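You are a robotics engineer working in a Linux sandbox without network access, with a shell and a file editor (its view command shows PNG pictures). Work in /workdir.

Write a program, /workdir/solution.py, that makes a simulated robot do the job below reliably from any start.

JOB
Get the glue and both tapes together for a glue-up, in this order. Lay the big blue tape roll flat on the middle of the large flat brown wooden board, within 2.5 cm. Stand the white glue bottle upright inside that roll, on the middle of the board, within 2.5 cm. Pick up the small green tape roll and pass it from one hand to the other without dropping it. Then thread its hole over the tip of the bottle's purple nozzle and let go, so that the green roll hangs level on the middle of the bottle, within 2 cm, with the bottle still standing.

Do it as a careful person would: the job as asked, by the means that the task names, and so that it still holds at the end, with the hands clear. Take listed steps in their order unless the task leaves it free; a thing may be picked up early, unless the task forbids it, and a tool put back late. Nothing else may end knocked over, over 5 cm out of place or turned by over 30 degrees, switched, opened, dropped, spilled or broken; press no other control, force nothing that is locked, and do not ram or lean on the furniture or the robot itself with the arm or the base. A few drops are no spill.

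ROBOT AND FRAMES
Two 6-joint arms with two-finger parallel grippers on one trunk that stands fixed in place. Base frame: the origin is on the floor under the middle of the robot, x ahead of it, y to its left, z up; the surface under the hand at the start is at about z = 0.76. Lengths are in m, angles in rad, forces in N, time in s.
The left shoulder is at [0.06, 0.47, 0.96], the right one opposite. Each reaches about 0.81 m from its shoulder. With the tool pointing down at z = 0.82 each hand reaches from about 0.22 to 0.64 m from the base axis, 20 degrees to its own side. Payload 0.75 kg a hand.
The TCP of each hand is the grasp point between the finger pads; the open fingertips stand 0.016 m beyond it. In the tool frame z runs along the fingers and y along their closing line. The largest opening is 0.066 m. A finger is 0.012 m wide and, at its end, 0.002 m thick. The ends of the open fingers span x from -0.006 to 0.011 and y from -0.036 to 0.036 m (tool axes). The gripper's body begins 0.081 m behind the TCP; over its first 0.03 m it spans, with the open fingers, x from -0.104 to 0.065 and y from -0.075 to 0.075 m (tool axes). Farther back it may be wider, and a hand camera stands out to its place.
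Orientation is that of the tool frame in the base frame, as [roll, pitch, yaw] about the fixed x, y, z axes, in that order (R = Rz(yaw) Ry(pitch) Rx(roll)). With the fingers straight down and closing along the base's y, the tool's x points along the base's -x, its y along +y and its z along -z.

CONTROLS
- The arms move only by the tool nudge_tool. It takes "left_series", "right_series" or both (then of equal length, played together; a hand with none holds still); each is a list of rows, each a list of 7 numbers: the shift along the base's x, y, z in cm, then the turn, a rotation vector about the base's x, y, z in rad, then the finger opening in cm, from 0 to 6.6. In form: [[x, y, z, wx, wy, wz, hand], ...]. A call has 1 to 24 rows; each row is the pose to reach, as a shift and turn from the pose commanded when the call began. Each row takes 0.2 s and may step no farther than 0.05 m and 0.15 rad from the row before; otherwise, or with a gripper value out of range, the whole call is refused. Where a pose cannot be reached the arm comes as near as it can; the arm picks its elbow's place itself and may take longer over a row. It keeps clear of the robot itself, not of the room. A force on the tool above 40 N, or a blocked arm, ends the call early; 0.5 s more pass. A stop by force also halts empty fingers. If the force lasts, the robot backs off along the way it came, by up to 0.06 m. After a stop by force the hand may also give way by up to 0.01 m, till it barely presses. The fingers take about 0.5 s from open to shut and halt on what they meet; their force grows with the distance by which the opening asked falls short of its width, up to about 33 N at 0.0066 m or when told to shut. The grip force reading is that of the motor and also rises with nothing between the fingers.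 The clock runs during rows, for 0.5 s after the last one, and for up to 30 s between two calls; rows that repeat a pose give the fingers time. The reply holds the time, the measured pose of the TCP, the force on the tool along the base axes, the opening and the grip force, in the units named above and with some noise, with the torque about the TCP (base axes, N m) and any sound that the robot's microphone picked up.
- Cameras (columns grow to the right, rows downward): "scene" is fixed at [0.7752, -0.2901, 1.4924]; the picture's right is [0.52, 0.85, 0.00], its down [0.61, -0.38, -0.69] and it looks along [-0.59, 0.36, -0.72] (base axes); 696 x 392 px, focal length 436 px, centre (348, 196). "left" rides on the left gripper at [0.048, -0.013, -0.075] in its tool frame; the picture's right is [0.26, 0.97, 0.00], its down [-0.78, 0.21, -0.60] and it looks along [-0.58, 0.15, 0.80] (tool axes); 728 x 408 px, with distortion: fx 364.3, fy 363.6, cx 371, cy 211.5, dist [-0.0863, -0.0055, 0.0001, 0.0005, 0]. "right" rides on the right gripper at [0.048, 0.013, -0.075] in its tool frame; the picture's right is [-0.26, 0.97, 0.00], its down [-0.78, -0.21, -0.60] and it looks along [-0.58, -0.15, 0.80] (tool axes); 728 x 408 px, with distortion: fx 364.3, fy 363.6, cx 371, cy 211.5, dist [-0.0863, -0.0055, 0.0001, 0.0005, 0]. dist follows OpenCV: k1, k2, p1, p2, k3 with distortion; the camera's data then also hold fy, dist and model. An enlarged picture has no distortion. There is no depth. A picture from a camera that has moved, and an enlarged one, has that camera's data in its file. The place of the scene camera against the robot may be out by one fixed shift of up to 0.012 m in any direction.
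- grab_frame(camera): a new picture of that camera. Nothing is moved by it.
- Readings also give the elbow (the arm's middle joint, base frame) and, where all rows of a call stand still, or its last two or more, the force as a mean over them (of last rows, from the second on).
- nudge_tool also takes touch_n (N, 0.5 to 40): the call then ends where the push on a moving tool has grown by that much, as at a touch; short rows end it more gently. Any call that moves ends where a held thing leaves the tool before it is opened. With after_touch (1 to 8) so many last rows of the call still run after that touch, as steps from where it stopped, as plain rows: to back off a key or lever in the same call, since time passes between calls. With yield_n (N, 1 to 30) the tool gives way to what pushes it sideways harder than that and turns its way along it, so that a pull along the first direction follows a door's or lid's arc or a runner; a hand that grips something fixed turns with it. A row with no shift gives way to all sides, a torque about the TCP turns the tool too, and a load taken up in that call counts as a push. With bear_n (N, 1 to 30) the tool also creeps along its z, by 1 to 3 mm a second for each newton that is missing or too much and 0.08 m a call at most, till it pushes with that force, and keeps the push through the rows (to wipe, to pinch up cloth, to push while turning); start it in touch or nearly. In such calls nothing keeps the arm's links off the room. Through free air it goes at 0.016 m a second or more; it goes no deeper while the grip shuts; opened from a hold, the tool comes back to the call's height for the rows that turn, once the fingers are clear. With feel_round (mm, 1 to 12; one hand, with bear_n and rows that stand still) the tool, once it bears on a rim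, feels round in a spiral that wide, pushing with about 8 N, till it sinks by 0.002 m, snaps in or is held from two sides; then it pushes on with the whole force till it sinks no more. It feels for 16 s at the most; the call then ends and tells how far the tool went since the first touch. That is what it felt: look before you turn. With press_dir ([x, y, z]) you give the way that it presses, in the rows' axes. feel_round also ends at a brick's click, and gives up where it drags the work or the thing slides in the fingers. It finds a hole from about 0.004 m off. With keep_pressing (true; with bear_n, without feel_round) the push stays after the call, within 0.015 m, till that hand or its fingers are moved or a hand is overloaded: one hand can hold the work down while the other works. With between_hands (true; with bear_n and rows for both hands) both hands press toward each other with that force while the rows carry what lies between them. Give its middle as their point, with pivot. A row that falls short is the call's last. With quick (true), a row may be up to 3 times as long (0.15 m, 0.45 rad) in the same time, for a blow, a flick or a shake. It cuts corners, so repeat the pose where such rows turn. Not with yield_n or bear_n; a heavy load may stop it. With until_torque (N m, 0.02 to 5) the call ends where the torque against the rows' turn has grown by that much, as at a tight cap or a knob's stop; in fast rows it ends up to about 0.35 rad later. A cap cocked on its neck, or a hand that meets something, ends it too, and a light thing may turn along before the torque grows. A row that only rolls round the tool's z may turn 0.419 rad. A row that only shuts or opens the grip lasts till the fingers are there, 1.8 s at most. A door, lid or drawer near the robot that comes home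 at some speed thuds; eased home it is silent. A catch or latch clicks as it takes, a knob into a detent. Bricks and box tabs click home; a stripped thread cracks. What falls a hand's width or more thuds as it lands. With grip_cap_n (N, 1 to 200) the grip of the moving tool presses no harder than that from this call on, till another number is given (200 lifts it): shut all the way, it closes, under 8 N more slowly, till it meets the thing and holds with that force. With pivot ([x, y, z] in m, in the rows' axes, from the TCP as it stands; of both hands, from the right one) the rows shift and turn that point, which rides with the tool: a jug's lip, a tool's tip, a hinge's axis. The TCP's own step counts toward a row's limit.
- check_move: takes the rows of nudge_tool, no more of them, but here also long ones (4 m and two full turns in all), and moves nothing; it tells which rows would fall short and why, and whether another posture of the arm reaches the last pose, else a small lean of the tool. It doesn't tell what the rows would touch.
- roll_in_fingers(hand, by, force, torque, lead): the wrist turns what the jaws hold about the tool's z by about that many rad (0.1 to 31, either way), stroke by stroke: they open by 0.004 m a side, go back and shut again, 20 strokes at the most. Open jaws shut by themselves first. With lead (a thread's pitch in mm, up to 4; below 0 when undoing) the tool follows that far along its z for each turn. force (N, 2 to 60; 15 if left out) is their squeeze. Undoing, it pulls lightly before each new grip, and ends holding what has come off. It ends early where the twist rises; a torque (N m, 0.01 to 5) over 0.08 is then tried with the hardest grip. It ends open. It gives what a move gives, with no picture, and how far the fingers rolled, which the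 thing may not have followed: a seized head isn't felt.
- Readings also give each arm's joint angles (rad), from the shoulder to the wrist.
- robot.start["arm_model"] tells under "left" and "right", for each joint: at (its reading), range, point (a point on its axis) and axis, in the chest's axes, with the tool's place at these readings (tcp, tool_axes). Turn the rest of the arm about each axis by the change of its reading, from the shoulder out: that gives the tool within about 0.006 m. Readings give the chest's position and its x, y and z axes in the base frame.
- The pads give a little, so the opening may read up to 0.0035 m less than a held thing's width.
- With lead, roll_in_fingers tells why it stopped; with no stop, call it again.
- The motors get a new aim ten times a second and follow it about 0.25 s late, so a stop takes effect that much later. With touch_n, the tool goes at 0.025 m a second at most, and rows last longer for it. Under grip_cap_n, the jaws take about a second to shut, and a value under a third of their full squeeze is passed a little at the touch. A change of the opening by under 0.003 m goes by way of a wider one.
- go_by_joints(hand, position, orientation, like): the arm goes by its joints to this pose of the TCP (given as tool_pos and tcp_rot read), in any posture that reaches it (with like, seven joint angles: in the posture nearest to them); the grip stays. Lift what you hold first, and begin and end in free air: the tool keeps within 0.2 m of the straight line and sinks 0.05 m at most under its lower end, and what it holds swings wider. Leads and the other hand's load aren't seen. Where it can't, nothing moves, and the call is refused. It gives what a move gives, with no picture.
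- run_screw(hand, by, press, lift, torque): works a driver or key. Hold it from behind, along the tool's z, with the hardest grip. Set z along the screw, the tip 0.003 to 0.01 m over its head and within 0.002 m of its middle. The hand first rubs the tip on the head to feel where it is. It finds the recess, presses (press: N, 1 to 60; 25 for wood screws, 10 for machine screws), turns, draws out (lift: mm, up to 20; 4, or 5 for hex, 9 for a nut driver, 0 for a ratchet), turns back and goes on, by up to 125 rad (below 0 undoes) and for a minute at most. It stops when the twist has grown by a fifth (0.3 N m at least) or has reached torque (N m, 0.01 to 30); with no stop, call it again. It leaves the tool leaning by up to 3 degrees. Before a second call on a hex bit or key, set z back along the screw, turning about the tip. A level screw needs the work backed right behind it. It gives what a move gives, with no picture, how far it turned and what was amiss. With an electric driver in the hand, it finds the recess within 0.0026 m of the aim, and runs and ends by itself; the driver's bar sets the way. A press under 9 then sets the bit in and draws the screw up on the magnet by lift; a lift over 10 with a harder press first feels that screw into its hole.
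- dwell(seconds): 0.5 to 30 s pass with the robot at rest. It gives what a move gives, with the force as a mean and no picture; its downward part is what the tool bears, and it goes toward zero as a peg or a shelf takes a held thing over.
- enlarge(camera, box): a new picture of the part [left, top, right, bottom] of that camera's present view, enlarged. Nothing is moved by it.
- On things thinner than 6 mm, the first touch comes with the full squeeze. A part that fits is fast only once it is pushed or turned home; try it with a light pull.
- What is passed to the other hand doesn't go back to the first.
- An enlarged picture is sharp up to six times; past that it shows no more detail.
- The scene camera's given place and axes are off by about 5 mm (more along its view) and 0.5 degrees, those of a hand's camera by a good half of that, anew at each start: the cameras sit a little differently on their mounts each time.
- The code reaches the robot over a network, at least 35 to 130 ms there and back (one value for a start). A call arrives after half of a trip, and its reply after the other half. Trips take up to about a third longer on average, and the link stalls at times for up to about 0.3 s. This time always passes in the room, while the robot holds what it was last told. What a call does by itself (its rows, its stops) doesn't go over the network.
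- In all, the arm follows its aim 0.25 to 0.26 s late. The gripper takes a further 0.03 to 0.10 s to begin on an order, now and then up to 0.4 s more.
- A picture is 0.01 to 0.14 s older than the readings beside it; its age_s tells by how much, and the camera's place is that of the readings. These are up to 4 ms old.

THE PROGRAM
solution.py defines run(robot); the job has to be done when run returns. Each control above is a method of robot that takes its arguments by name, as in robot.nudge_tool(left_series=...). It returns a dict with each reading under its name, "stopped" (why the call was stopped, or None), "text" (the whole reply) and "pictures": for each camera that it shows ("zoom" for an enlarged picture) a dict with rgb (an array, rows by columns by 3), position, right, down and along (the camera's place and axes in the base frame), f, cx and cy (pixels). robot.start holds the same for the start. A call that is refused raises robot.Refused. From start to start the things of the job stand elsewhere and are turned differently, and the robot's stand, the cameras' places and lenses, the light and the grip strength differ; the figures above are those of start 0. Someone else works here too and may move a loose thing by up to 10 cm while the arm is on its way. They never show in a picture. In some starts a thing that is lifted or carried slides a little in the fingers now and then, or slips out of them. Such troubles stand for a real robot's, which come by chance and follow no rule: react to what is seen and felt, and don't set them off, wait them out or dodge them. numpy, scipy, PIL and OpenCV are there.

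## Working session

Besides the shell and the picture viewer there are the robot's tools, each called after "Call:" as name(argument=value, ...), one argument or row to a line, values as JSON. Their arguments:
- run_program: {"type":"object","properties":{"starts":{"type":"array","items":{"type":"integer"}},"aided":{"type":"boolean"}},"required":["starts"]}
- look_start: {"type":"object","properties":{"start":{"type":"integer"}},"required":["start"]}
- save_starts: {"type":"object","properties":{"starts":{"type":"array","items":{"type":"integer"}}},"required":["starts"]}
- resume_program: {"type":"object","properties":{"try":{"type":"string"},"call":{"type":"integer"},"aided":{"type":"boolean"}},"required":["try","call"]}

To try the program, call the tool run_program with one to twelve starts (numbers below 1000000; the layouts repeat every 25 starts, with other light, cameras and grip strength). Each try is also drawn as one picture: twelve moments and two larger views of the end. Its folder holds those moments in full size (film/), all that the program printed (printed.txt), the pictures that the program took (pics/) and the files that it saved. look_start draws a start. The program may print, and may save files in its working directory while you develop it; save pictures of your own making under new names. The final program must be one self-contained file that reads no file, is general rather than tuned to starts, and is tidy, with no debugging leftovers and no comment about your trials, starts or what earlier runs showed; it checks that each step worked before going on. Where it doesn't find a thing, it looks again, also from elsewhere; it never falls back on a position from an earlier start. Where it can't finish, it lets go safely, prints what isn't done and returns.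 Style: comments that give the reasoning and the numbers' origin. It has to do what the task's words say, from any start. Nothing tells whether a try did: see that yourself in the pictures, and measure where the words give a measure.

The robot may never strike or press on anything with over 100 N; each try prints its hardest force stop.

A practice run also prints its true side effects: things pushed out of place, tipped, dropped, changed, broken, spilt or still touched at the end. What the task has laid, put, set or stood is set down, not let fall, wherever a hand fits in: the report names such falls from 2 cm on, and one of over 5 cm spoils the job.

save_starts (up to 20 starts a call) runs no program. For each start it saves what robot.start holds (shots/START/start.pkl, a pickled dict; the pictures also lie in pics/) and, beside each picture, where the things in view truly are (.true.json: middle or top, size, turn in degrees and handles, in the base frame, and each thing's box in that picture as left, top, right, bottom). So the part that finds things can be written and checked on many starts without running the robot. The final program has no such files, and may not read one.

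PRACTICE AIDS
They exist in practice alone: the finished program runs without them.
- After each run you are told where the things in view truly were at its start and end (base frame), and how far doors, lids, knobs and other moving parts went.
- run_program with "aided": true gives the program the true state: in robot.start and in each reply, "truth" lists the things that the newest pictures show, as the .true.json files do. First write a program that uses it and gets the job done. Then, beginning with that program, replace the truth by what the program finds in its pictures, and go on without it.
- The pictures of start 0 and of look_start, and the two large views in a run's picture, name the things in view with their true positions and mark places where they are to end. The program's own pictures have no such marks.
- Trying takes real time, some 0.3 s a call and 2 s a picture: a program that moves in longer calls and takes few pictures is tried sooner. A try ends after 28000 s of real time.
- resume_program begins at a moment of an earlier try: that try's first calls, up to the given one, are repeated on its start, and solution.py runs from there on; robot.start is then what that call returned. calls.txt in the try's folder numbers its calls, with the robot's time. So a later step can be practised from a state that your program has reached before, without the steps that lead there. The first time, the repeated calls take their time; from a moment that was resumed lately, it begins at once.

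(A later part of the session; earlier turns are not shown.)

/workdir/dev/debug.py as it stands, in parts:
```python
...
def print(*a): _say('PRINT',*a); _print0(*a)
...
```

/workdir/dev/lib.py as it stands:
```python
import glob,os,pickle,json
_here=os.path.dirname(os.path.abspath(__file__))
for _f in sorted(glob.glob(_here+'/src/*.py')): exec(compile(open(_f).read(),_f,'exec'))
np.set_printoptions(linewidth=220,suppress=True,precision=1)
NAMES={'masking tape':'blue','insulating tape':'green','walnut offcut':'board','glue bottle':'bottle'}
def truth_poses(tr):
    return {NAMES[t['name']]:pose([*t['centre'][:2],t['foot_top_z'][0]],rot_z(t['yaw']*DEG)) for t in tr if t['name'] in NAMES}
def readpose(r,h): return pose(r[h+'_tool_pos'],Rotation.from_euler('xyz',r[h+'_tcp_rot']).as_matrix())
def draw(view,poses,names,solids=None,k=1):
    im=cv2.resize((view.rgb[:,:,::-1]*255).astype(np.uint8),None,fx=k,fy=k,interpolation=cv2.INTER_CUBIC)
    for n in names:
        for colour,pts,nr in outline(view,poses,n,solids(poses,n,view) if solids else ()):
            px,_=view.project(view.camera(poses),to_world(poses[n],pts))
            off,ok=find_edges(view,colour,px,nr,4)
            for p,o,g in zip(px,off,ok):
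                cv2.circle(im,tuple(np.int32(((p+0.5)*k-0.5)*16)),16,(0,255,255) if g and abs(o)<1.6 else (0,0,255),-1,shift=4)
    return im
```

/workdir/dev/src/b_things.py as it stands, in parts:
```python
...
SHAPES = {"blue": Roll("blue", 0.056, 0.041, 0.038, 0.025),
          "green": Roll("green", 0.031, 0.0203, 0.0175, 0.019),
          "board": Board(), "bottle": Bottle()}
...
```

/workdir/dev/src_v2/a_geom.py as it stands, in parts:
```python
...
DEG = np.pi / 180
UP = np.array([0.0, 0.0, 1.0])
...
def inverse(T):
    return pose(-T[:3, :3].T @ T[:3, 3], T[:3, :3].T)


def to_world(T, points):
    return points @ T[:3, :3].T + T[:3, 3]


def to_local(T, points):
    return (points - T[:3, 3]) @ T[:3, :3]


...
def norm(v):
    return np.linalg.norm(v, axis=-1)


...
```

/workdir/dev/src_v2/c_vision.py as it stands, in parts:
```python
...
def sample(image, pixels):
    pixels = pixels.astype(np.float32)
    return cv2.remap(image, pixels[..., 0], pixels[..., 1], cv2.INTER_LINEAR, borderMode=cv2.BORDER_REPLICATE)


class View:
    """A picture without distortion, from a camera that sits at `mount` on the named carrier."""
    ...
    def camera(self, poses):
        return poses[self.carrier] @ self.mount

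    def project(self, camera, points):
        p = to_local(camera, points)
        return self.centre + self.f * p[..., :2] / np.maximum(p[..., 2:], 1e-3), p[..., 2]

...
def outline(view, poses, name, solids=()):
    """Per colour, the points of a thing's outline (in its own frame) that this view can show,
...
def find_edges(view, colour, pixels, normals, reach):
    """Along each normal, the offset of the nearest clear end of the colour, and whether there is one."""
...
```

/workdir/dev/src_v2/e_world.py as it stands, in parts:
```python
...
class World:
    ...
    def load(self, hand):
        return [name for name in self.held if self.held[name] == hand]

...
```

```bash
cd /workdir; sed -n '/^hand_over/,$p' runs/020_start23/trace.txt | cut -c1-250; cat > /tmp/a.py <<'EOF'
import sys; sys.path.insert(0,'dev')
from lib import *
for r in sorted(glob.glob('runs/018_*')+glob.glob('runs/020_*')):
    L=pickle.load(open(r+'/log.pkl','rb')); out=[]
    for a,b in zip(L,L[1:]):
        for n in a['held']:
            h=a['held'][n]
            if b['held'].get(n)==h:
                p=lambda e:to_local(e['poses'][h],to_world(e['poses'][n],UP*SHAPES[n].height/2)); z=lambda e:e['poses'][h][:3,:3].T@e['poses'][n][:3,2]
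                d=1000*(p(b)-p(a)); dz=np.arccos(min(1,z(a)@z(b)))/DEG
                if norm(d)>2 or dz>2: out.append('%d %s %s %.1f'%(b['n'],n,d.round(1),dz))
    print(r[5:],out)
EOF
python3 /tmp/a.py
```

```text
hand_over  c147
  look 35 c153 t152 s.gre=118/118 l.gre=68/71 r.gre=165/166 | gre[ 1.6 -0.4  1.4] lean 0.9/1 | r[ 0.3 -0.9  0.1  0.2 -0.3 -0.1] | grip[-18.  15.  21.] w13.7
take left green tilt 90 q[0.99, 0.61, 1.62, -0.81, -0.85, -0.98] c153
   anchor left [-1. -9.  8. -2. -4.  0.] bias [-4.  2. -0.  5.  1. -2.]
  look 36 c160 t164 s.gre=118/118 l.gre=48/61 r.gre=163/167 | gre[1.5 0.2 0.4] lean 0.9/1 | l[-2.9  0.7  0.6  0.1 -0.6 -0.1] r[ 0.5  0.5  0.1  0.1 -0.2 -0.1] | grip[-18.  15.  21.] w13.7
  look 37 c164 t167 s.gre=118/118 l.gre=53/62 r.gre=162/167 | gre[0.6 0.2 0.4] lean 1.0/1 | l[ 3.9  6.2 -1.5  0.  -0.1 -0.3] | grip[-18.  15.  21.] w13.7
  look 38 c168 t169 s.gre=117/117 l.gre=52/63 r.gre=151/166 | gre[0.7 0.1 0.5] lean 1.0/1 |  | grip[-18.  15.  21.] w13.7
  look 39 c173 t174 s.gre=117/117 l.gre=54/62 r.gre=104/111 | gre[ 1.  -0.   0.4] lean 1.0/1 |  | grip[-18.  16.  21.] w13.7
  look 40 c179 t182 s.gre=228/238 l.gre=48/65 r.gre=238/258 | gre[ 1.6 -0.1  1.1] lean 1.2/1 | r[-1.6 -0.8 -0.5 -0.   0.3 -0. ] | grip[-30. -20.   8.] w18.4
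watch right c179
set_down left green c182
  look 41 c185 t189 s.blu=152/153 s.gre=82/101 s.boa=76/82 s.bot=71/74 l.gre=47/64 r.blu=25/34 r.gre=214/226 r.boa=21/24 r.bot=80/84 | blu[ 0.3 -0.7 -0.4] lean 0.0/0 | r[ 1.4  1.1  0.7 -0.3 -0.   0.5] | grip[-31. -20.   8.] w18.4
   anchor left [ 2.  5. -5.  3.  2. -4.] bias [0. 0. 0. 0. 0. 0.]
  look 42 c190 t195 s.gre=172/176 s.bot=92/97 l.gre=44/65 l.bot=182/188 r.gre=143/149 r.bot=83/98 | gre[ 0.5  0.1 -1. ] lean 0.5/0 | l[-1.4 -3.8  2.8 -0.7  0.6 -0.3] | grip[-26. -18.   9.] w18.4 seat[ -2.3   1.6 191.5] tip[ 0.2 -0.5]
  look 43 c194 t198 s.gre=170/177 s.bot=89/95 l.gre=43/65 l.bot=171/179 r.gre=142/148 r.bot=83/101 | gre[ 1.  -0.4 -0.6] lean 0.1/0 |  | grip[-26. -18.   9.] w18.4 seat[ -0.2  -0.5 191.9] tip[-0.2 -0.1]
  look 44 c198 t201 s.gre=180/183 s.bot=62/67 l.gre=43/66 l.bot=55/68 r.gre=161/161 r.bot=73/86 | gre[ 0.3 -0.2 -0.8] lean 0.4/0 | l[-0.1 -0.3 -0.2  0.2 -0.1  0.1] | grip[-26. -17.  10.] w18.4 seat[  1.4   0.4 156.7] tip[-0.4  0.2]
  look 45 c202 t204 s.gre=178/182 s.bot=63/67 l.gre=45/66 l.bot=52/69 r.gre=158/161 r.bot=72/85 | gre[ 0.4 -0.5 -0.8] lean 0.2/0 |  | grip[-26. -17.  10.] w18.4 seat[  0.5   0.3 155.7] tip[ 0.1 -0.1]
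  look 46 c206 t207 s.gre=174/176 s.bot=61/68 l.gre=45/65 l.bot=33/42 r.gre=145/146 r.bot=49/63 | gre[ 0.5 -0.7 -1. ] lean 0.1/0 |  | grip[-26. -17.  10.] w18.4 seat[ -0.7  -0.6 131.5] tip[ 0.1 -0.1]
   glide miss [ 0.6 -0.6  6.1 -9.9 -8.3  1.2]
  look 47 c210 t209 s.gre=172/175 s.bot=61/69 l.gre=44/65 l.bot=36/43 r.gre=145/146 r.bot=52/65 | gre[ 0.5 -0.6  0.2] lean 0.8/1 |  | grip[-26. -17.   9.] w18.4 seat[  0.3  -0.7 130.7] tip[-0.4  0.6]
   glide miss [  0.5  -0.5   5.9 -12.2  -6.1  -0.2]
  look 48 c214 t212 s.gre=172/175 s.bot=62/70 l.gre=45/65 l.bot=36/43 r.gre=142/146 r.bot=48/64 | gre[ 0.5 -0.6 -1. ] lean 0.7/1 |  | grip[-26. -17.  10.] w18.4 seat[  0.3  -0.7 130.5] tip[-0.2  0.7]
   glide miss [  0.7  -0.5   5.6 -12.5  -3.8   1. ]
  look 49 c218 t214 s.gre=172/175 s.bot=63/70 l.gre=43/65 l.bot=37/43 r.gre=145/146 r.bot=50/64 | gre[-0.5  0.4 -1.1] lean 0.8/1 |  | grip[-26. -18.  10.] w18.4 seat[  0.3  -0.7 130.4] tip[0.  0.7]
   glide miss [  0.5  -0.3   5.8 -11.9   2.1  -2. ]
  look 50 c222 t217 s.gre=173/175 s.bot=65/70 l.gre=43/65 l.bot=35/42 r.gre=141/145 r.bot=49/64 | gre[ 0.4  0.6 -0.2] lean 0.6/1 |  | grip[-25. -18.  10.] w18.4 seat[  0.3  -0.6 130.3] tip[0.2 0.5]
PRINT Trying again: the left hand does not get to its place
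  look 51 c228 t225 s.blu=183/186 s.gre=134/138 s.boa=78/82 s.bot=80/82 l.gre=44/65 l.bot=179/184 r.blu=178/181 r.gre=97/113 r.boa=87/105 r.bot=72/85 | blu[-0.4 -0.6 -0.6] lean 0.1/0 |  | grip[-26. -18.   9.] w18.4
watch right c228
set_down left green c230
  look 52 c233 t228 s.blu=183/186 s.gre=134/139 s.boa=74/82 s.bot=81/85 l.gre=45/65 l.bot=185/188 r.blu=178/181 r.gre=92/112 r.boa=87/104 r.bot=72/85 | blu[-0.3 -0.6 -0.6] lean 0.1/0 | l[ 0.3 -0.2  2.4 -0.2 -0.1  0. ] | grip[-25. -18.   9.] w18.4
   anchor left [-1. -3. -4.  0.  0.  0.] bias [-1. -0.  7.  2.  6.  1.]
  look 53 c238 t232 s.gre=174/178 s.bot=84/90 l.gre=44/65 l.bot=152/164 r.gre=149/151 r.bot=77/94 | gre[-0.  -0.1 -0.8] lean 1.5/1 |  | grip[-25. -19.   9.] w18.4 seat[  1.2   1.4 184.7] tip[-0.5 -1.5]
  look 54 c242 t235 s.gre=172/177 s.bot=92/95 l.gre=43/65 l.bot=170/181 r.gre=136/146 r.bot=83/99 | gre[ 0.4 -0.7 -0.3] lean 0.2/0 |  | grip[-25. -19.   9.] w18.4 seat[ -0.1  -1.  193.2] tip[-0.2  0.1]
   glide miss [-1.  -0.5 -4.6  8.1  6.8  1.5]
  look 55 c246 t238 s.gre=179/183 s.bot=62/68 l.gre=43/65 l.bot=49/65 r.gre=157/159 r.bot=68/83 | gre[ 0.1 -0.2 -0.3] lean 0.7/1 | l[-0.  -0.2 -0.   0.2 -0.2  0. ] | grip[-25. -19.   9.] w18.4 seat[ -1.1   0.  151.2] tip[-0.  -0.8]
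   glide miss [-0.3 -0.1  2.2 -1.5 -3.3  2.6]
  look 56 c250 t241 s.gre=179/184 s.bot=58/76 l.gre=42/65 l.bot=60/73 r.gre=160/160 r.bot=72/85 | gre[ 0.1  0.  -0.7] lean 0.3/0 |  | grip[-25. -19.   9.] w18.4 seat[ -0.   -0.  158.8] tip[-0.   0.2]
   glide miss [ 2.   0.7 -0.3  5.2 -4.8 -3.4]
  look 57 c254 t244 s.gre=180/184 s.bot=62/67 l.gre=43/65 l.bot=51/67 r.gre=159/160 r.bot=73/85 | gre[-0.3 -0.5 -0.7] lean 0.4/1 |  | grip[-25. -18.  10.] w18.4 seat[  1.7   0.  155.8] tip[-0.5 -0.2]
  look 58 c258 t246 s.gre=180/184 s.bot=61/69 l.gre=45/66 l.bot=58/70 r.gre=160/160 r.bot=74/83 | gre[-0.4 -0.2 -0.2] lean 0.2/0 |  | grip[-25. -18.  10.] w18.4 seat[  0.7   0.6 157.3] tip[ 0.2 -0.1]
  look 59 c262 t249 s.gre=178/180 s.bot=66/73 l.gre=47/66 l.bot=33/51 r.gre=142/144 r.bot=49/63 | gre[-0.1 -0.5 -0.3] lean 0.6/0 |  | grip[-25. -18.   9.] w18.4 seat[ -0.    0.5 132.2] tip[ 0.6 -0.2]
  look 60 c266 t252 s.gre=170/171 s.bot=61/75 l.gre=45/65 l.bot=35/45 r.gre=141/142 r.bot=48/65 | gre[ 0.3 -0.3 -0.5] lean 0.2/0 |  | grip[-25. -18.   9.] w18.4 seat[  0.1  -0.4 124. ] tip[-0.   0.2]
  look 61 c270 t256 s.gre=169/171 s.bot=64/76 l.gre=44/65 l.bot=40/55 r.gre=128/131 r.bot=49/65 | gre[-0.3 -0.1 -0.2] lean 0.6/1 |  | grip[-25. -18.  10.] w18.4 seat[ -0.3  -0.  120.3] tip[-0.5  0.4]
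let_go left green q[0.79, 1.05, 1.03, -0.9, -0.74, -0.81] c270
  look 62 c275 t264 s.gre=187/189 s.bot=63/75 l.gre=139/140 l.bot=69/109 r.gre=150/152 r.bot=52/71 | gre[-0.3  0.1 -0.5] lean 3.4/3 | l[ 0.1  0.3  0.5  0.2 -0.1 -0.3] |  seat[ -0.    1.2 120. ] tip[-0.5  3.3]
  look 63 c278 t264 s.blu=191/192 s.gre=150/150 s.boa=71/76 s.bot=55/62 l.blu=107/107 l.gre=125/126 l.boa=12/14 l.bot=72/109 r.blu=195/197 r.gre=116/119 r.boa=87/104 r.bot=45/59 | blu[-0.3 -0.4 -0.7] lean 0.2/0 |  | 
PRINT The job is done.
018_start10 []
018_start12 []
018_start13 ['40 green [ 0.7 -1.1 -2.1] 0.9']
018_start14 []
018_start15 ['38 green [ 0.2 -0.8 -2.8] 0.5']
018_start16 []
018_start17 ['39 green [ 0.3 -0.5 -3.1] 0.2']
018_start18 []
018_start2 []
018_start6 ['40 green [ 0.3 -1.2 -2.9] 1.0']
018_start8 []
018_start9 ['38 green [ 1.4 -1.3 -2.5] 1.1']
020_start19 []
020_start20 ['39 green [ 1.7 -1.5 -3.1] 0.7']
020_start21 ['41 green [ 1.4 -1.3 -2.8] 0.7']
020_start22 ['39 green [ 0.3 -0.8 -2. ] 0.5']
020_start23 ['42 green [ 0.7 -1.6 -5.3] 0.7']
020_start24 []
020_start25 []
020_start28 ['44 green [ 1.3 -1.  -2.9] 0.4']
020_start29 ['41 green [ 0.7 -1.2 -1.8] 1.0']
020_start30 []
020_start36 []
020_start43 ['44 green [ 0.4 -0.9 -3.2] 0.3']
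```

```bash
cd /workdir; python3 -c "
import cv2,numpy as np
cv2.imwrite('dev/t.png',np.vstack([cv2.imread('runs/020_start23/look%03d.jpg'%n) for n in (39,40,42)]))"
```

```text
(no output)
```

View /workdir/dev/t.png

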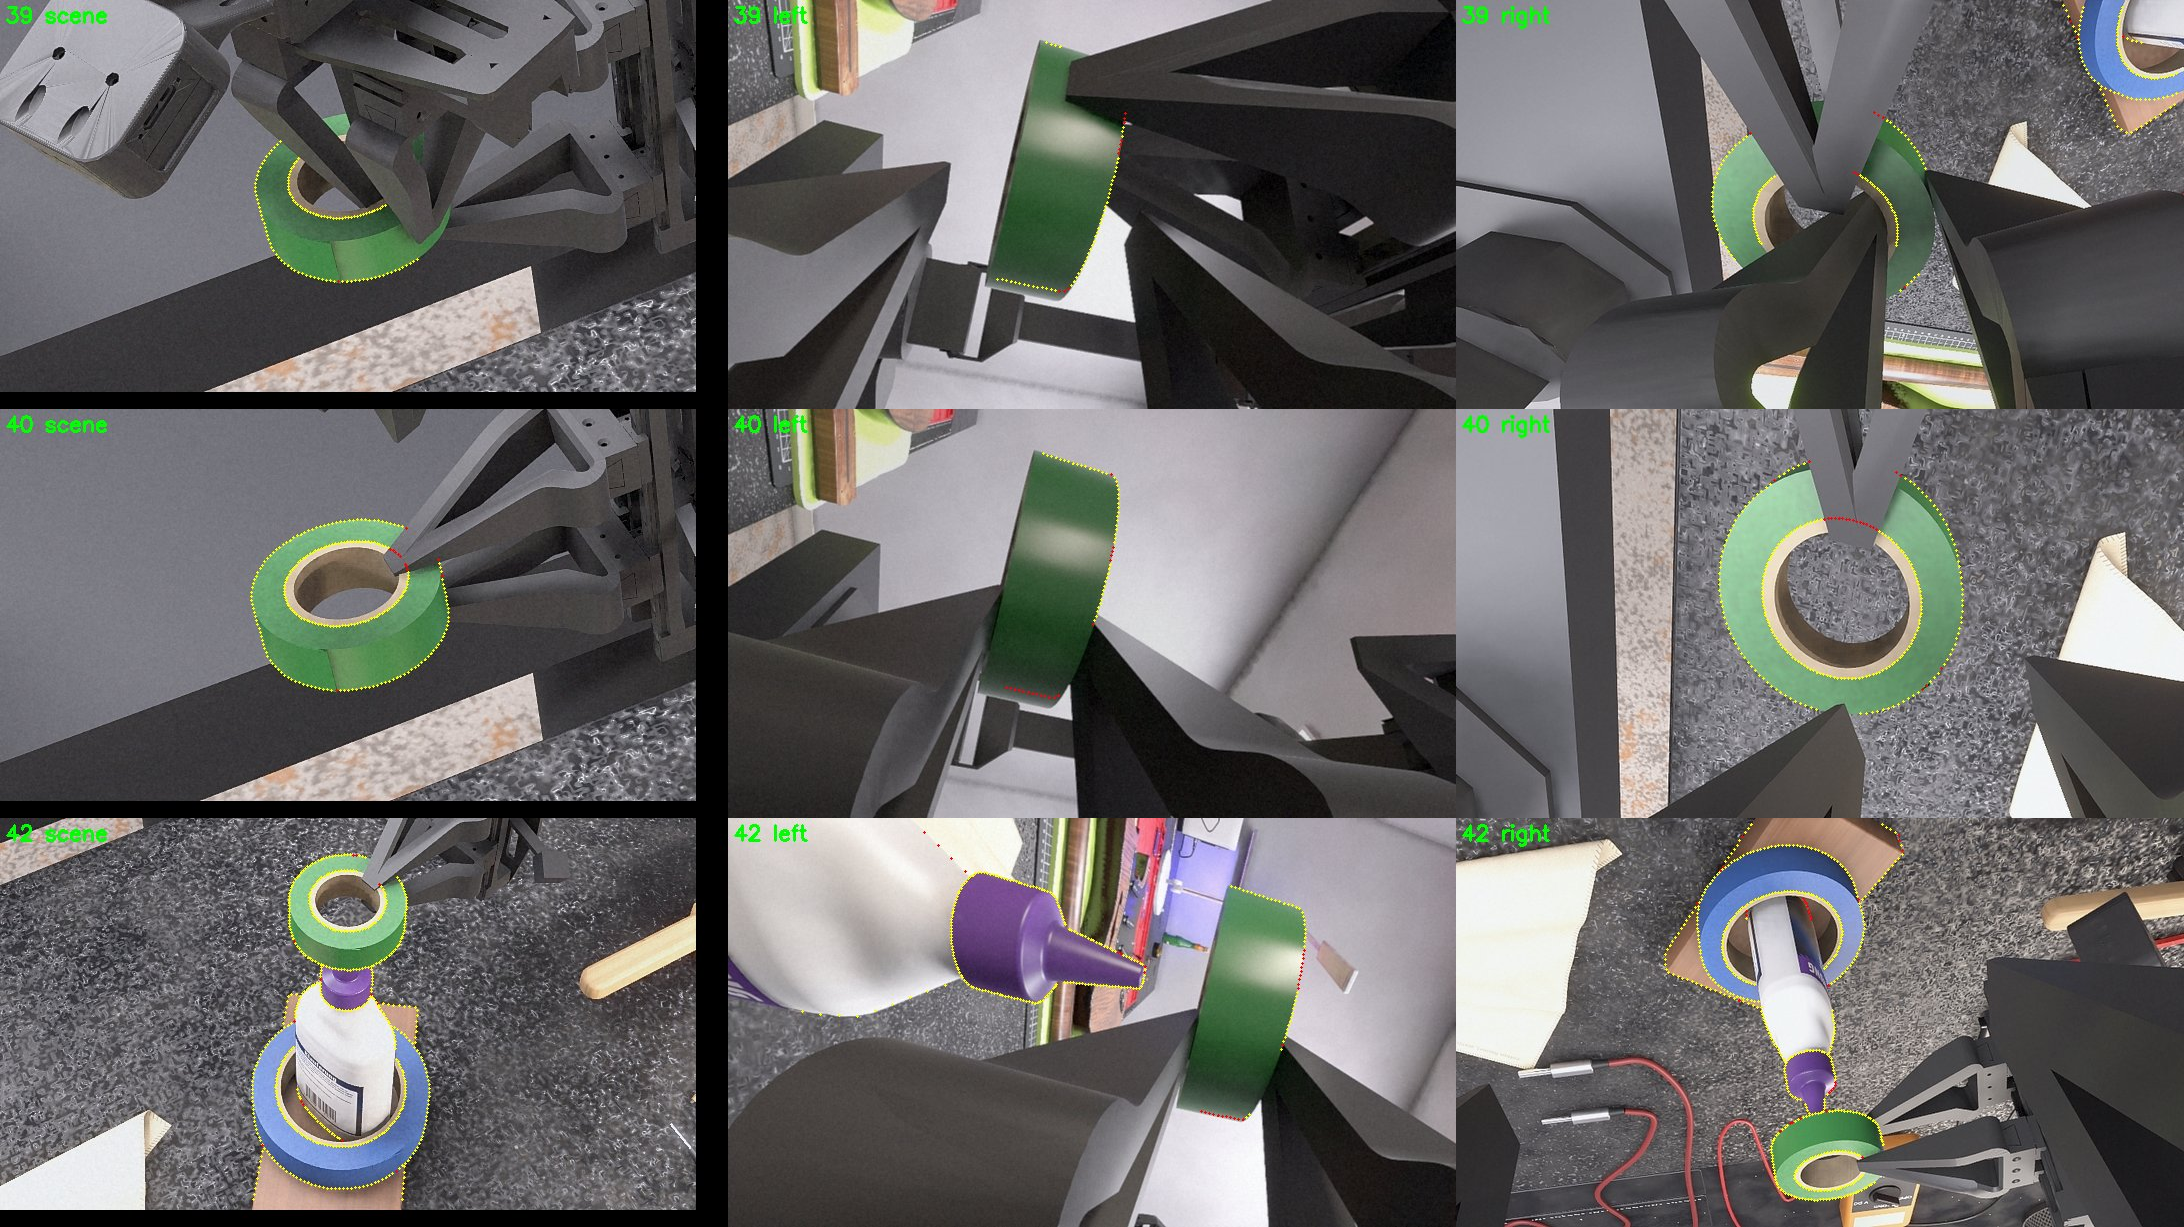

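```bash
cd /workdir; python3 -c "
import cv2,numpy as np
cv2.imwrite('dev/t.png',np.vstack([cv2.imread('runs/020_start%d/look%03d.jpg'%n) for n in ((19,46),(30,45),(21,44),(25,35))]))"; grep -h "look 4[4-8] " runs/020_start19/trace.txt runs/020_start30/trace.txt runs/020_start21/trace.txt | cut -c1-130; grep "look 3[5-7] " runs/020_start25/trace.txt | cut -c1-130; ls runs/020_start19/pics | head -5; ls runs/020_start19/pics | wc -l
```

```text
  look 46 c192 t206 s.gre=184/194 s.bot=125/146 l.gre=52/67 l.bot=169/179 r.gre=50/123 r.bot=79/99 | gre[-0.5 -1.4 -0.2] lean 0.1/
  look 45 c194 t195 s.gre=212/220 s.bot=49/88 l.gre=55/66 l.bot=155/167 r.gre=45/117 r.bot=73/101 | gre[ 0.1 -0.3  0.1] lean 0.4/0
  look 48 c198 t201 s.gre=201/219 s.bot=43/78 l.gre=58/67 l.bot=63/71 r.gre=44/133 r.bot=49/83 | gre[-0.2 -0.8 -0.4] lean 0.1/0 | 
  look 44 c190 t184 s.gre=182/186 s.bot=117/133 l.gre=62/63 l.bot=113/117 r.gre=40/120 r.bot=86/101 | gre[-0.5 -0.5 -0.8] lean 0.1
  look 47 c194 t190 s.gre=201/202 s.bot=91/106 l.gre=63/63 l.bot=90/97 r.gre=60/140 r.bot=63/83 | gre[-0.2 -0.4 -0.7] lean 0.4/0 |
  look 35 c134 t116 s.gre=252/257 l.gre=36/121 r.gre=241/241 | gre[0.5 0.2 1.5] lean 0.2/0 | r[ 3.9 -1.5 -1.1 -0.4 -0.2 -0. ] | 
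  look 37 c138 t120 s.gre=237/242 l.gre=36/110 r.gre=234/236 | gre[0.6 0.3 1.5] lean 0.2/0 |  | 
000_left.json
000_left.png
000_right.json
000_right.png
000_scene.json
322
```

View /workdir/dev/t.png

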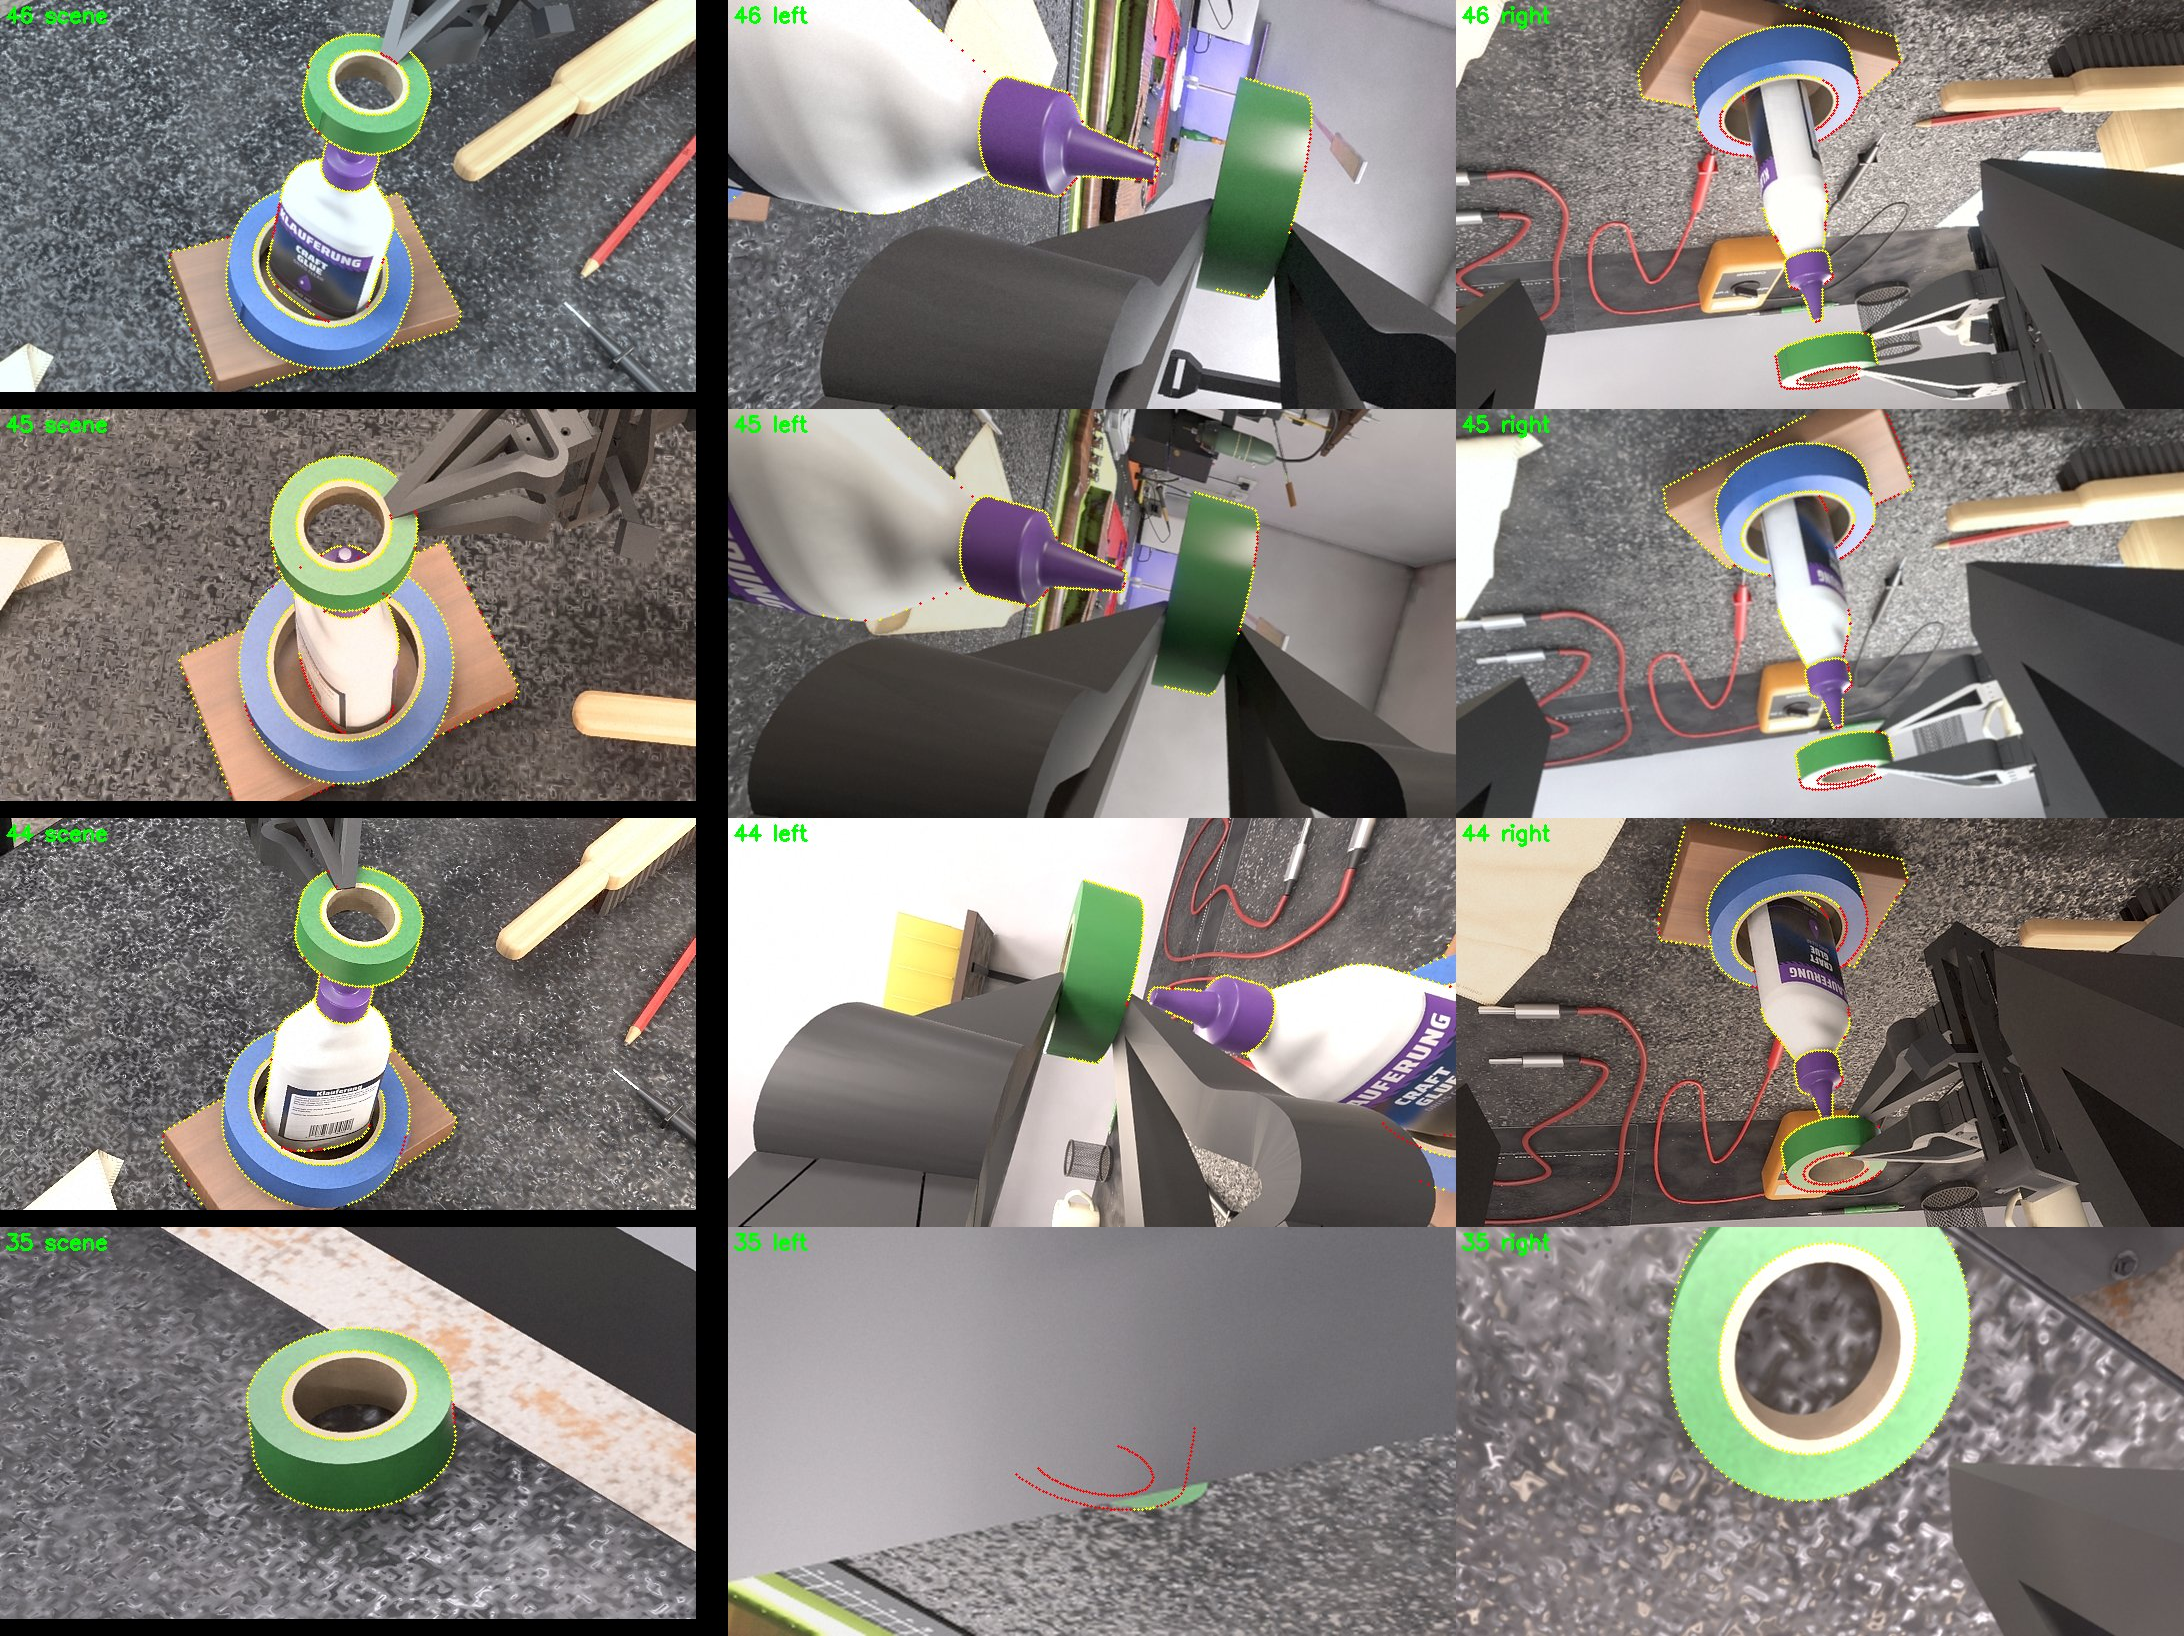

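```bash
cd /workdir; ls runs/020_start23/pics | sed -n '150,170p' | tr '\n' ' '; cat runs/020_start23/pics/$(ls runs/020_start23/pics | grep zoom.json | head -1); cat dev/lib.py; head -20 runs/020_start23/calls.txt | cut -c1-150
```

```text
117_zoom.png 118_zoom.json 118_zoom.png 120_zoom.json 120_zoom.png 121_zoom.json 121_zoom.png 122_zoom.json 122_zoom.png 125_zoom.json 125_zoom.png 126_zoom.json 126_zoom.png 127_zoom.json 127_zoom.png 129_zoom.json 129_zoom.png 130_zoom.json 130_zoom.png 131_zoom.json 131_zoom.png {"position": [0.2908, 0.0923, 1.1255], "right": [-0.2554, 0.9668, 0.0126], "down": [0.7813, 0.1987, 0.5917], "along": [0.5695, 0.1609, -0.806], "f": 282.8, "cx": 381.2, "cy": 215.2, "age_s": 0.102}import glob,os,pickle,json
_here=os.path.dirname(os.path.abspath(__file__))
for _f in sorted(glob.glob(_here+'/src/*.py')): exec(compile(open(_f).read(),_f,'exec'))
np.set_printoptions(linewidth=220,suppress=True,precision=1)
NAMES={'masking tape':'blue','insulating tape':'green','walnut offcut':'board','glue bottle':'bottle'}
def truth_poses(tr):
    return {NAMES[t['name']]:pose([*t['centre'][:2],t['foot_top_z'][0]],rot_z(t['yaw']*DEG)) for t in tr if t['name'] in NAMES}
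def readpose(r,h): return pose(r[h+'_tool_pos'],Rotation.from_euler('xyz',r[h+'_tcp_rot']).as_matrix())
def draw(view,poses,names,solids=None,k=1):
    im=cv2.resize((view.rgb[:,:,::-1]*255).astype(np.uint8),None,fx=k,fy=k,interpolation=cv2.INTER_CUBIC)
    for n in names:
        for colour,pts,nr in outline(view,poses,n,solids(poses,n,view) if solids else ()):
            px,_=view.project(view.camera(poses),to_world(poses[n],pts))
            off,ok=find_edges(view,colour,px,nr,4)
            for p,o,g in zip(px,off,ok):
                cv2.circle(im,tuple(np.int32(((p+0.5)*k-0.5)*16)),16,(0,255,255) if g and abs(o)<1.6 else (0,0,255),-1,shift=4)
    return im
1 0.1 s enlarge
2 0.3 s enlarge
3 0.6 s enlarge
4 0.6 s enlarge
5 0.7 s enlarge
6 1.6 s enlarge
7 1.7 s enlarge
8 1.8 s enlarge
9 2.1 s enlarge
10 2.2 s enlarge
11 2.3 s enlarge
12 2.7 s enlarge
13 2.8 s enlarge
14 2.8 s enlarge
15 3.4 s enlarge
16 3.5 s enlarge
17 5.7 s go_by_joints
18 11.1 s nudge_tool
19 11.8 s nudge_tool
20 12.6 s go_by_joints
```

```bash
cd /workdir; cat > dev/limb.py <<'EOF'
import sys; sys.path.insert(0,'dev')
from lib import *
def load_view(r,e,carrier):
    "the picture of that look taken by the carrier"
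    best=None
    for c in range(e['calls']-3,e['calls']+1):
        f='%s/pics/%03d_zoom'%(r,c)
        if not os.path.exists(f+'.json'): continue
        p=json.load(open(f+'.json')); d=norm(np.array(p['position'])-(e['poses'][carrier]@e['mounts'][carrier])[:3,3])
        if best is None or d<best[0]: best=(d,f,p)
    if best is None or best[0]>0.06: return None
    p=best[2]; p['rgb']=cv2.imread(best[1]+'.png')[:,:,::-1].copy()
    return View(p,carrier,e['mounts'][carrier])
def cases():
    for r in sorted(glob.glob('runs/018_*')+glob.glob('runs/020_*')):
        L=pickle.load(open(r+'/log.pkl','rb')); first=[e for e in L if e['receiver'] and 'green' in e['held']][0]; h=first['receiver']
        later=[e for e in L if e['names']==('green','bottle') and 'green' in e['held']][1]
        yield r,first,h,inverse(later['poses'][h])@later['poses']['green']
if __name__=='__main__':
    rows=[]
    for r,e,h,G in cases():
        v=load_view(r,e,h); poses=dict(e['poses']); poses['green']=poses[h]@G
        (colour,pts,nr),=outline(v,poses,'green')[:1]
        limb=(pts[:,2]>0.004)&(pts[:,2]<0.015); px,d=v.project(v.camera(poses),to_world(poses['green'],pts)); strips=[]
        for s in (1,-1):
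            m=limb&(nr[:,1]*s>0); k=v.f/d[m].mean()/1000
            o=np.arange(-7,5,0.05)*k; line=px[m][:,None]+o[None,:,None]*nr[m][:,None]
            st=cv2.resize(sample(v.rgb,line),(len(o),36)); st[:4,140]=[1,0,0]; st[-4:,140]=[1,0,0]
            off,ok=find_edges(v,'green',px[m],nr[m],14); x=int(140+np.median(off)/k/0.05); st[14:22,np.clip(x,0,239)]=[1,1,0]
            strips+= [st,np.zeros((36,6,3))]
        rows+=[np.hstack(strips),np.zeros((3,492,3))]
    im=np.hstack([np.vstack(rows[:24]),np.vstack(rows[24:])])
    cv2.imwrite('dev/t.png',cv2.resize(np.uint8(255*im[:,:,::-1]**0.8),None,fx=1.6,fy=1.6))
EOF
python3 dev/limb.py
```

```text
Traceback (most recent call last):
  File "/workdir/dev/limb.py", line 23, in <module>
    (colour,pts,nr),=outline(v,poses,'green')[:1]
                     ~~~~~~~^^^^^^^^^^^^^^^^^
  File "/workdir/dev/src/c_vision.py", line 107, in outline
    shape, T, camera = SHAPES[name], poses[name], view.camera(poses)
                                                  ^^^^^^^^^^^
AttributeError: 'NoneType' object has no attribute 'camera'
```

View /workdir/dev/t.png

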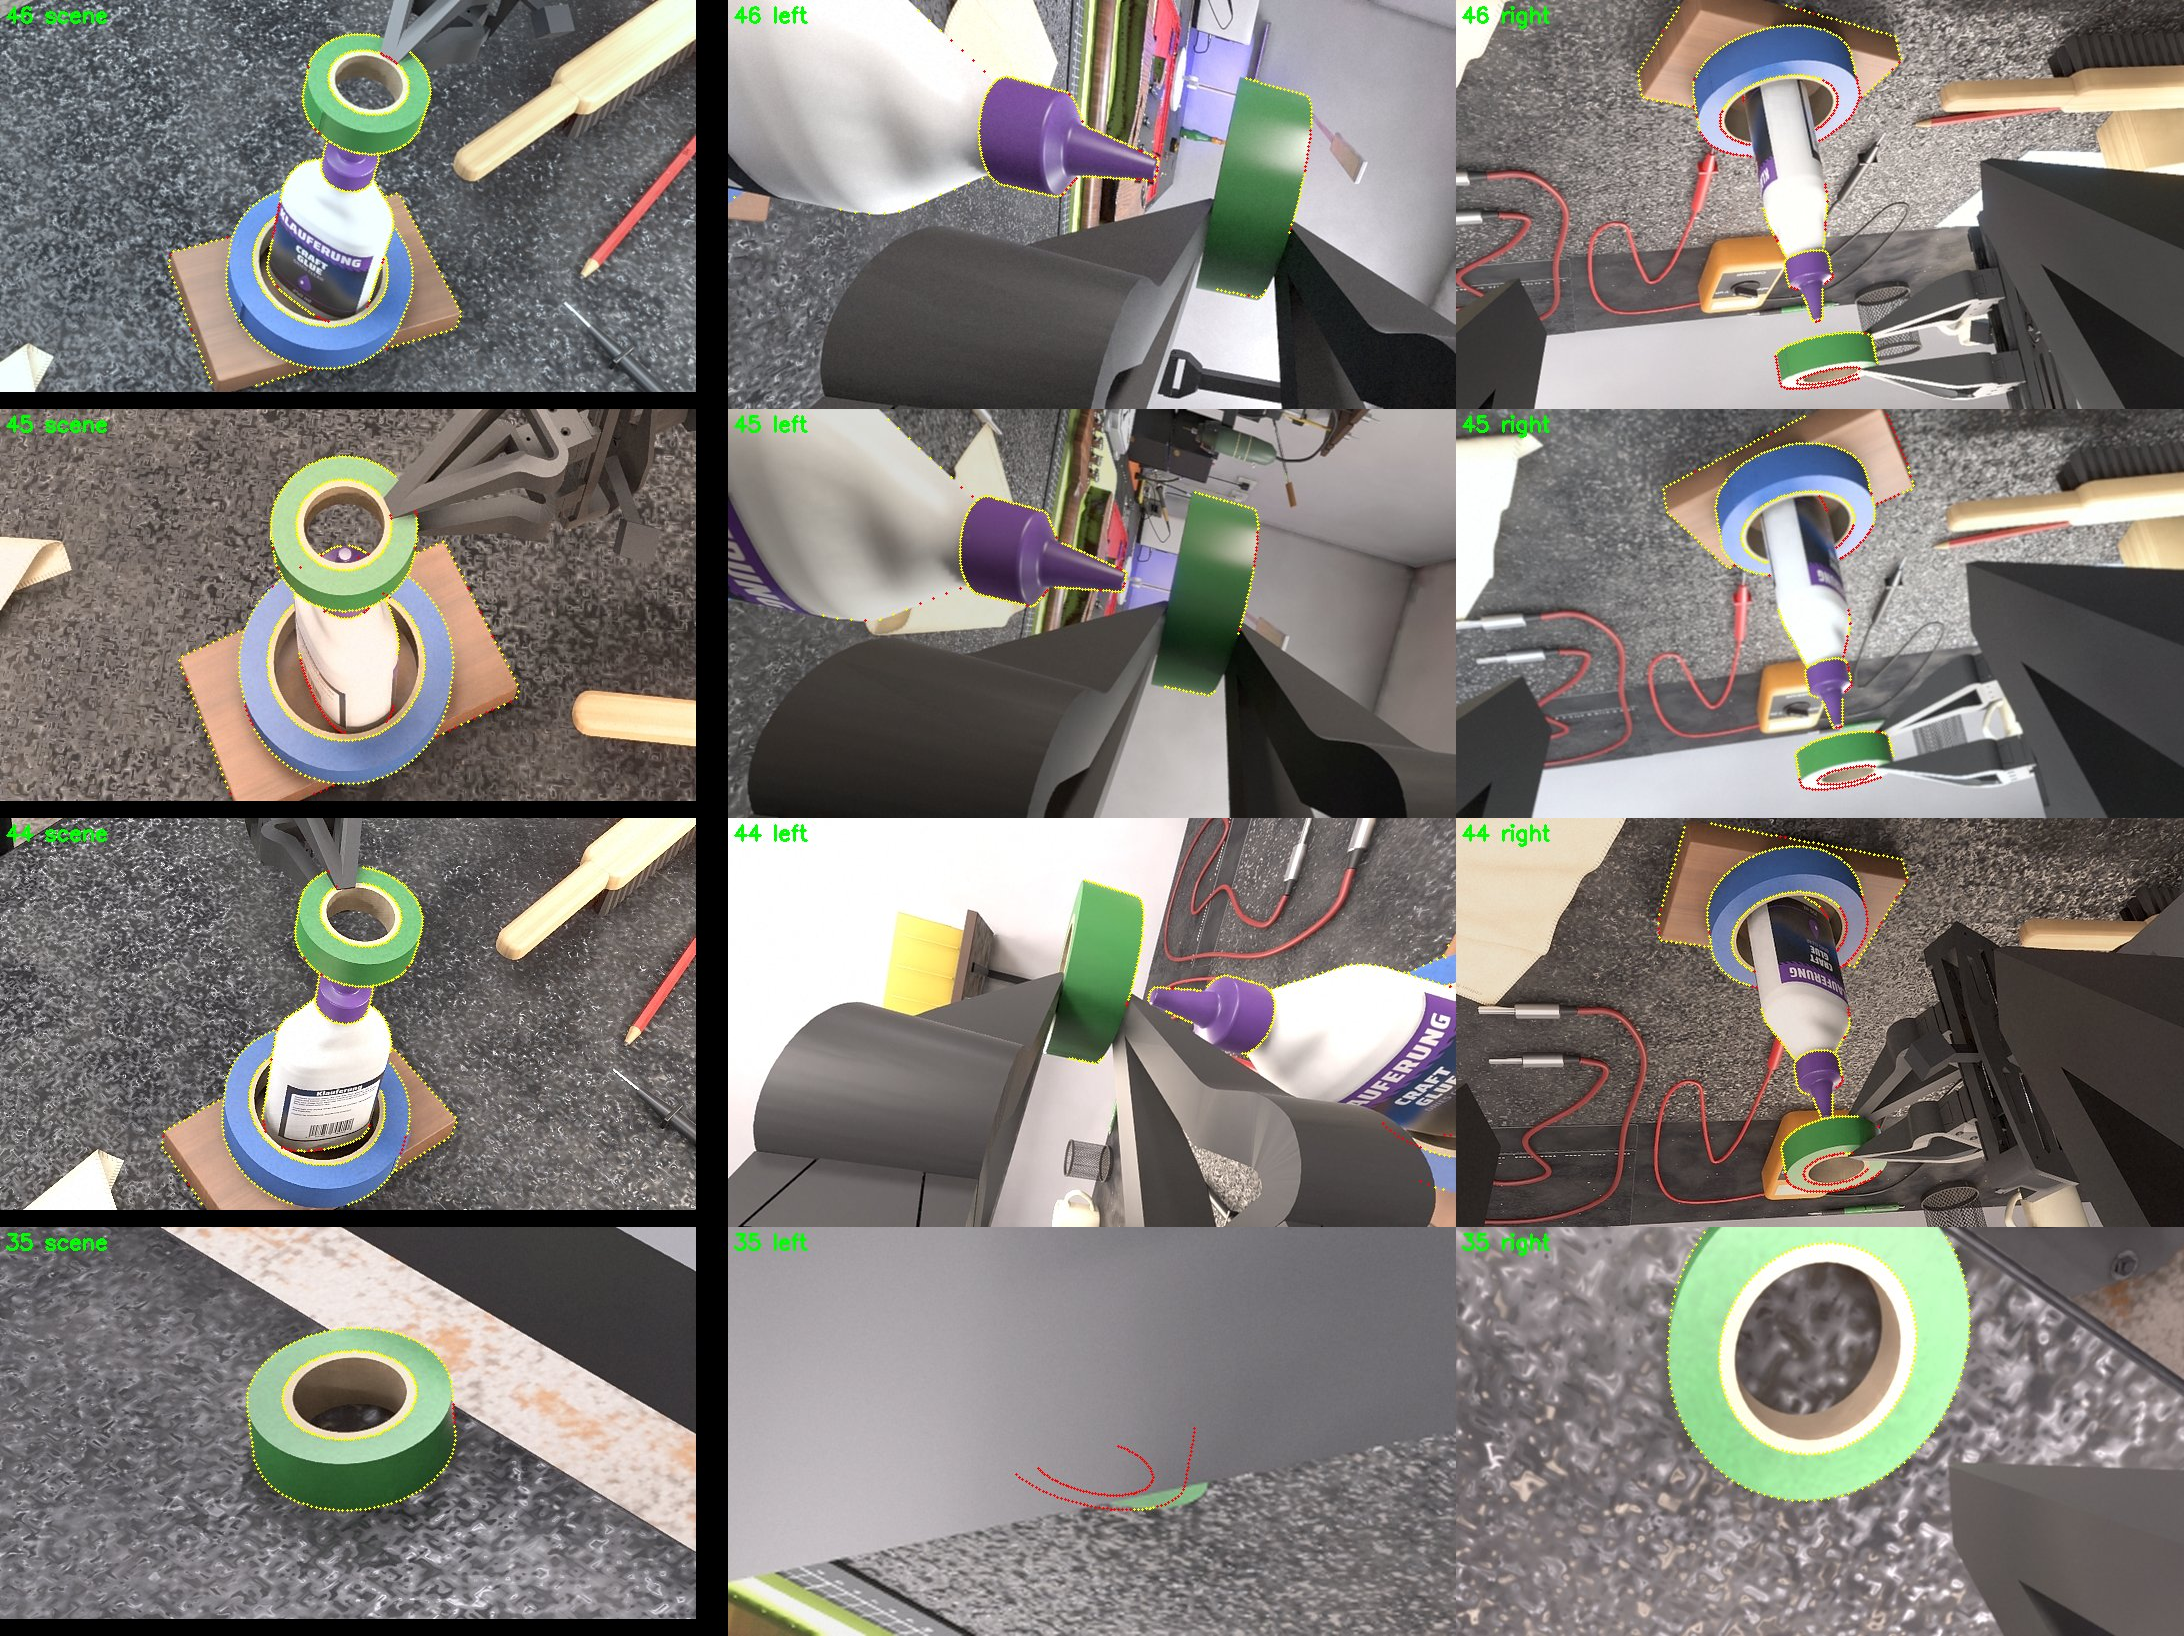

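```bash
cd /workdir; ls runs/020_start23/pics | grep png | tr '\n' ' ' | sed 's/_zoom.png//g'; echo; grep enlarge runs/020_start23/calls.txt | cut -d' ' -f1 | tr '\n' ' '
```

```text
000_left.png 000_right.png 000_scene.png 001 002 003 004 005 006 007 008 009 010 011 012 013 014 015 016 024 025 026 029 030 031 034 036 037 041 042 043 044 045 046 050 051 052 054 055 056 059 060 061 063 064 065 069 070 071 072 073 074 083 084 085 088 089 090 092 093 094 098 099 100 101 102 103 107 108 109 111 112 113 116 117 118 120 121 122 125 126 127 129 130 131 135 136 137 138 139 140 149 150 151 153 154 155 159 160 161 164 165 166 172 173 174 180 181 182 184 185 186 188 189 190 194 195 196 200 201 202 207 208 209 213 214 215 217 218 219 221 222 223 225 226 227 230 231 232 234 235 236 238 239 240 242 243 244 246 247 248 253 254 255 258 259 260 264 265 266 268 269 270 272 273 274 276 277 278 280 281 282 285 286 287 289 290 291 293 294 295 297 298 299 303 304 305 306 307 308 
1 2 3 4 5 6 7 8 9 10 11 12 13 14 15 16 22 23 24 26 27 28 31 32 33 36 37 38 39 40 41 44 45 46 48 49 50 52 53 54 56 57 58 61 62 63 64 65 66 73 74 75 77 78 79 81 82 83 86 87 88 89 90 91 94 95 96 98 99 100 102 103 104 106 107 108 110 111 112 114 115 116 119 120 121 122 123 124 131 132 133 135 136 137 140 141 142 145 146 147 151 152 153 158 159 160 162 163 164 166 167 168 171 172 173 177 178 179 183 184 185 188 189 190 192 193 194 196 197 198 200 201 202 204 205 206 208 209 210 212 213 214 216 217 218 220 221 222 226 227 228 231 232 233 236 237 238 240 241 242 244 245 246 248 249 250 252 253 254 256 257 258 260 261 262 264 265 266 268 269 270 273 274 275 276 277 278 
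```

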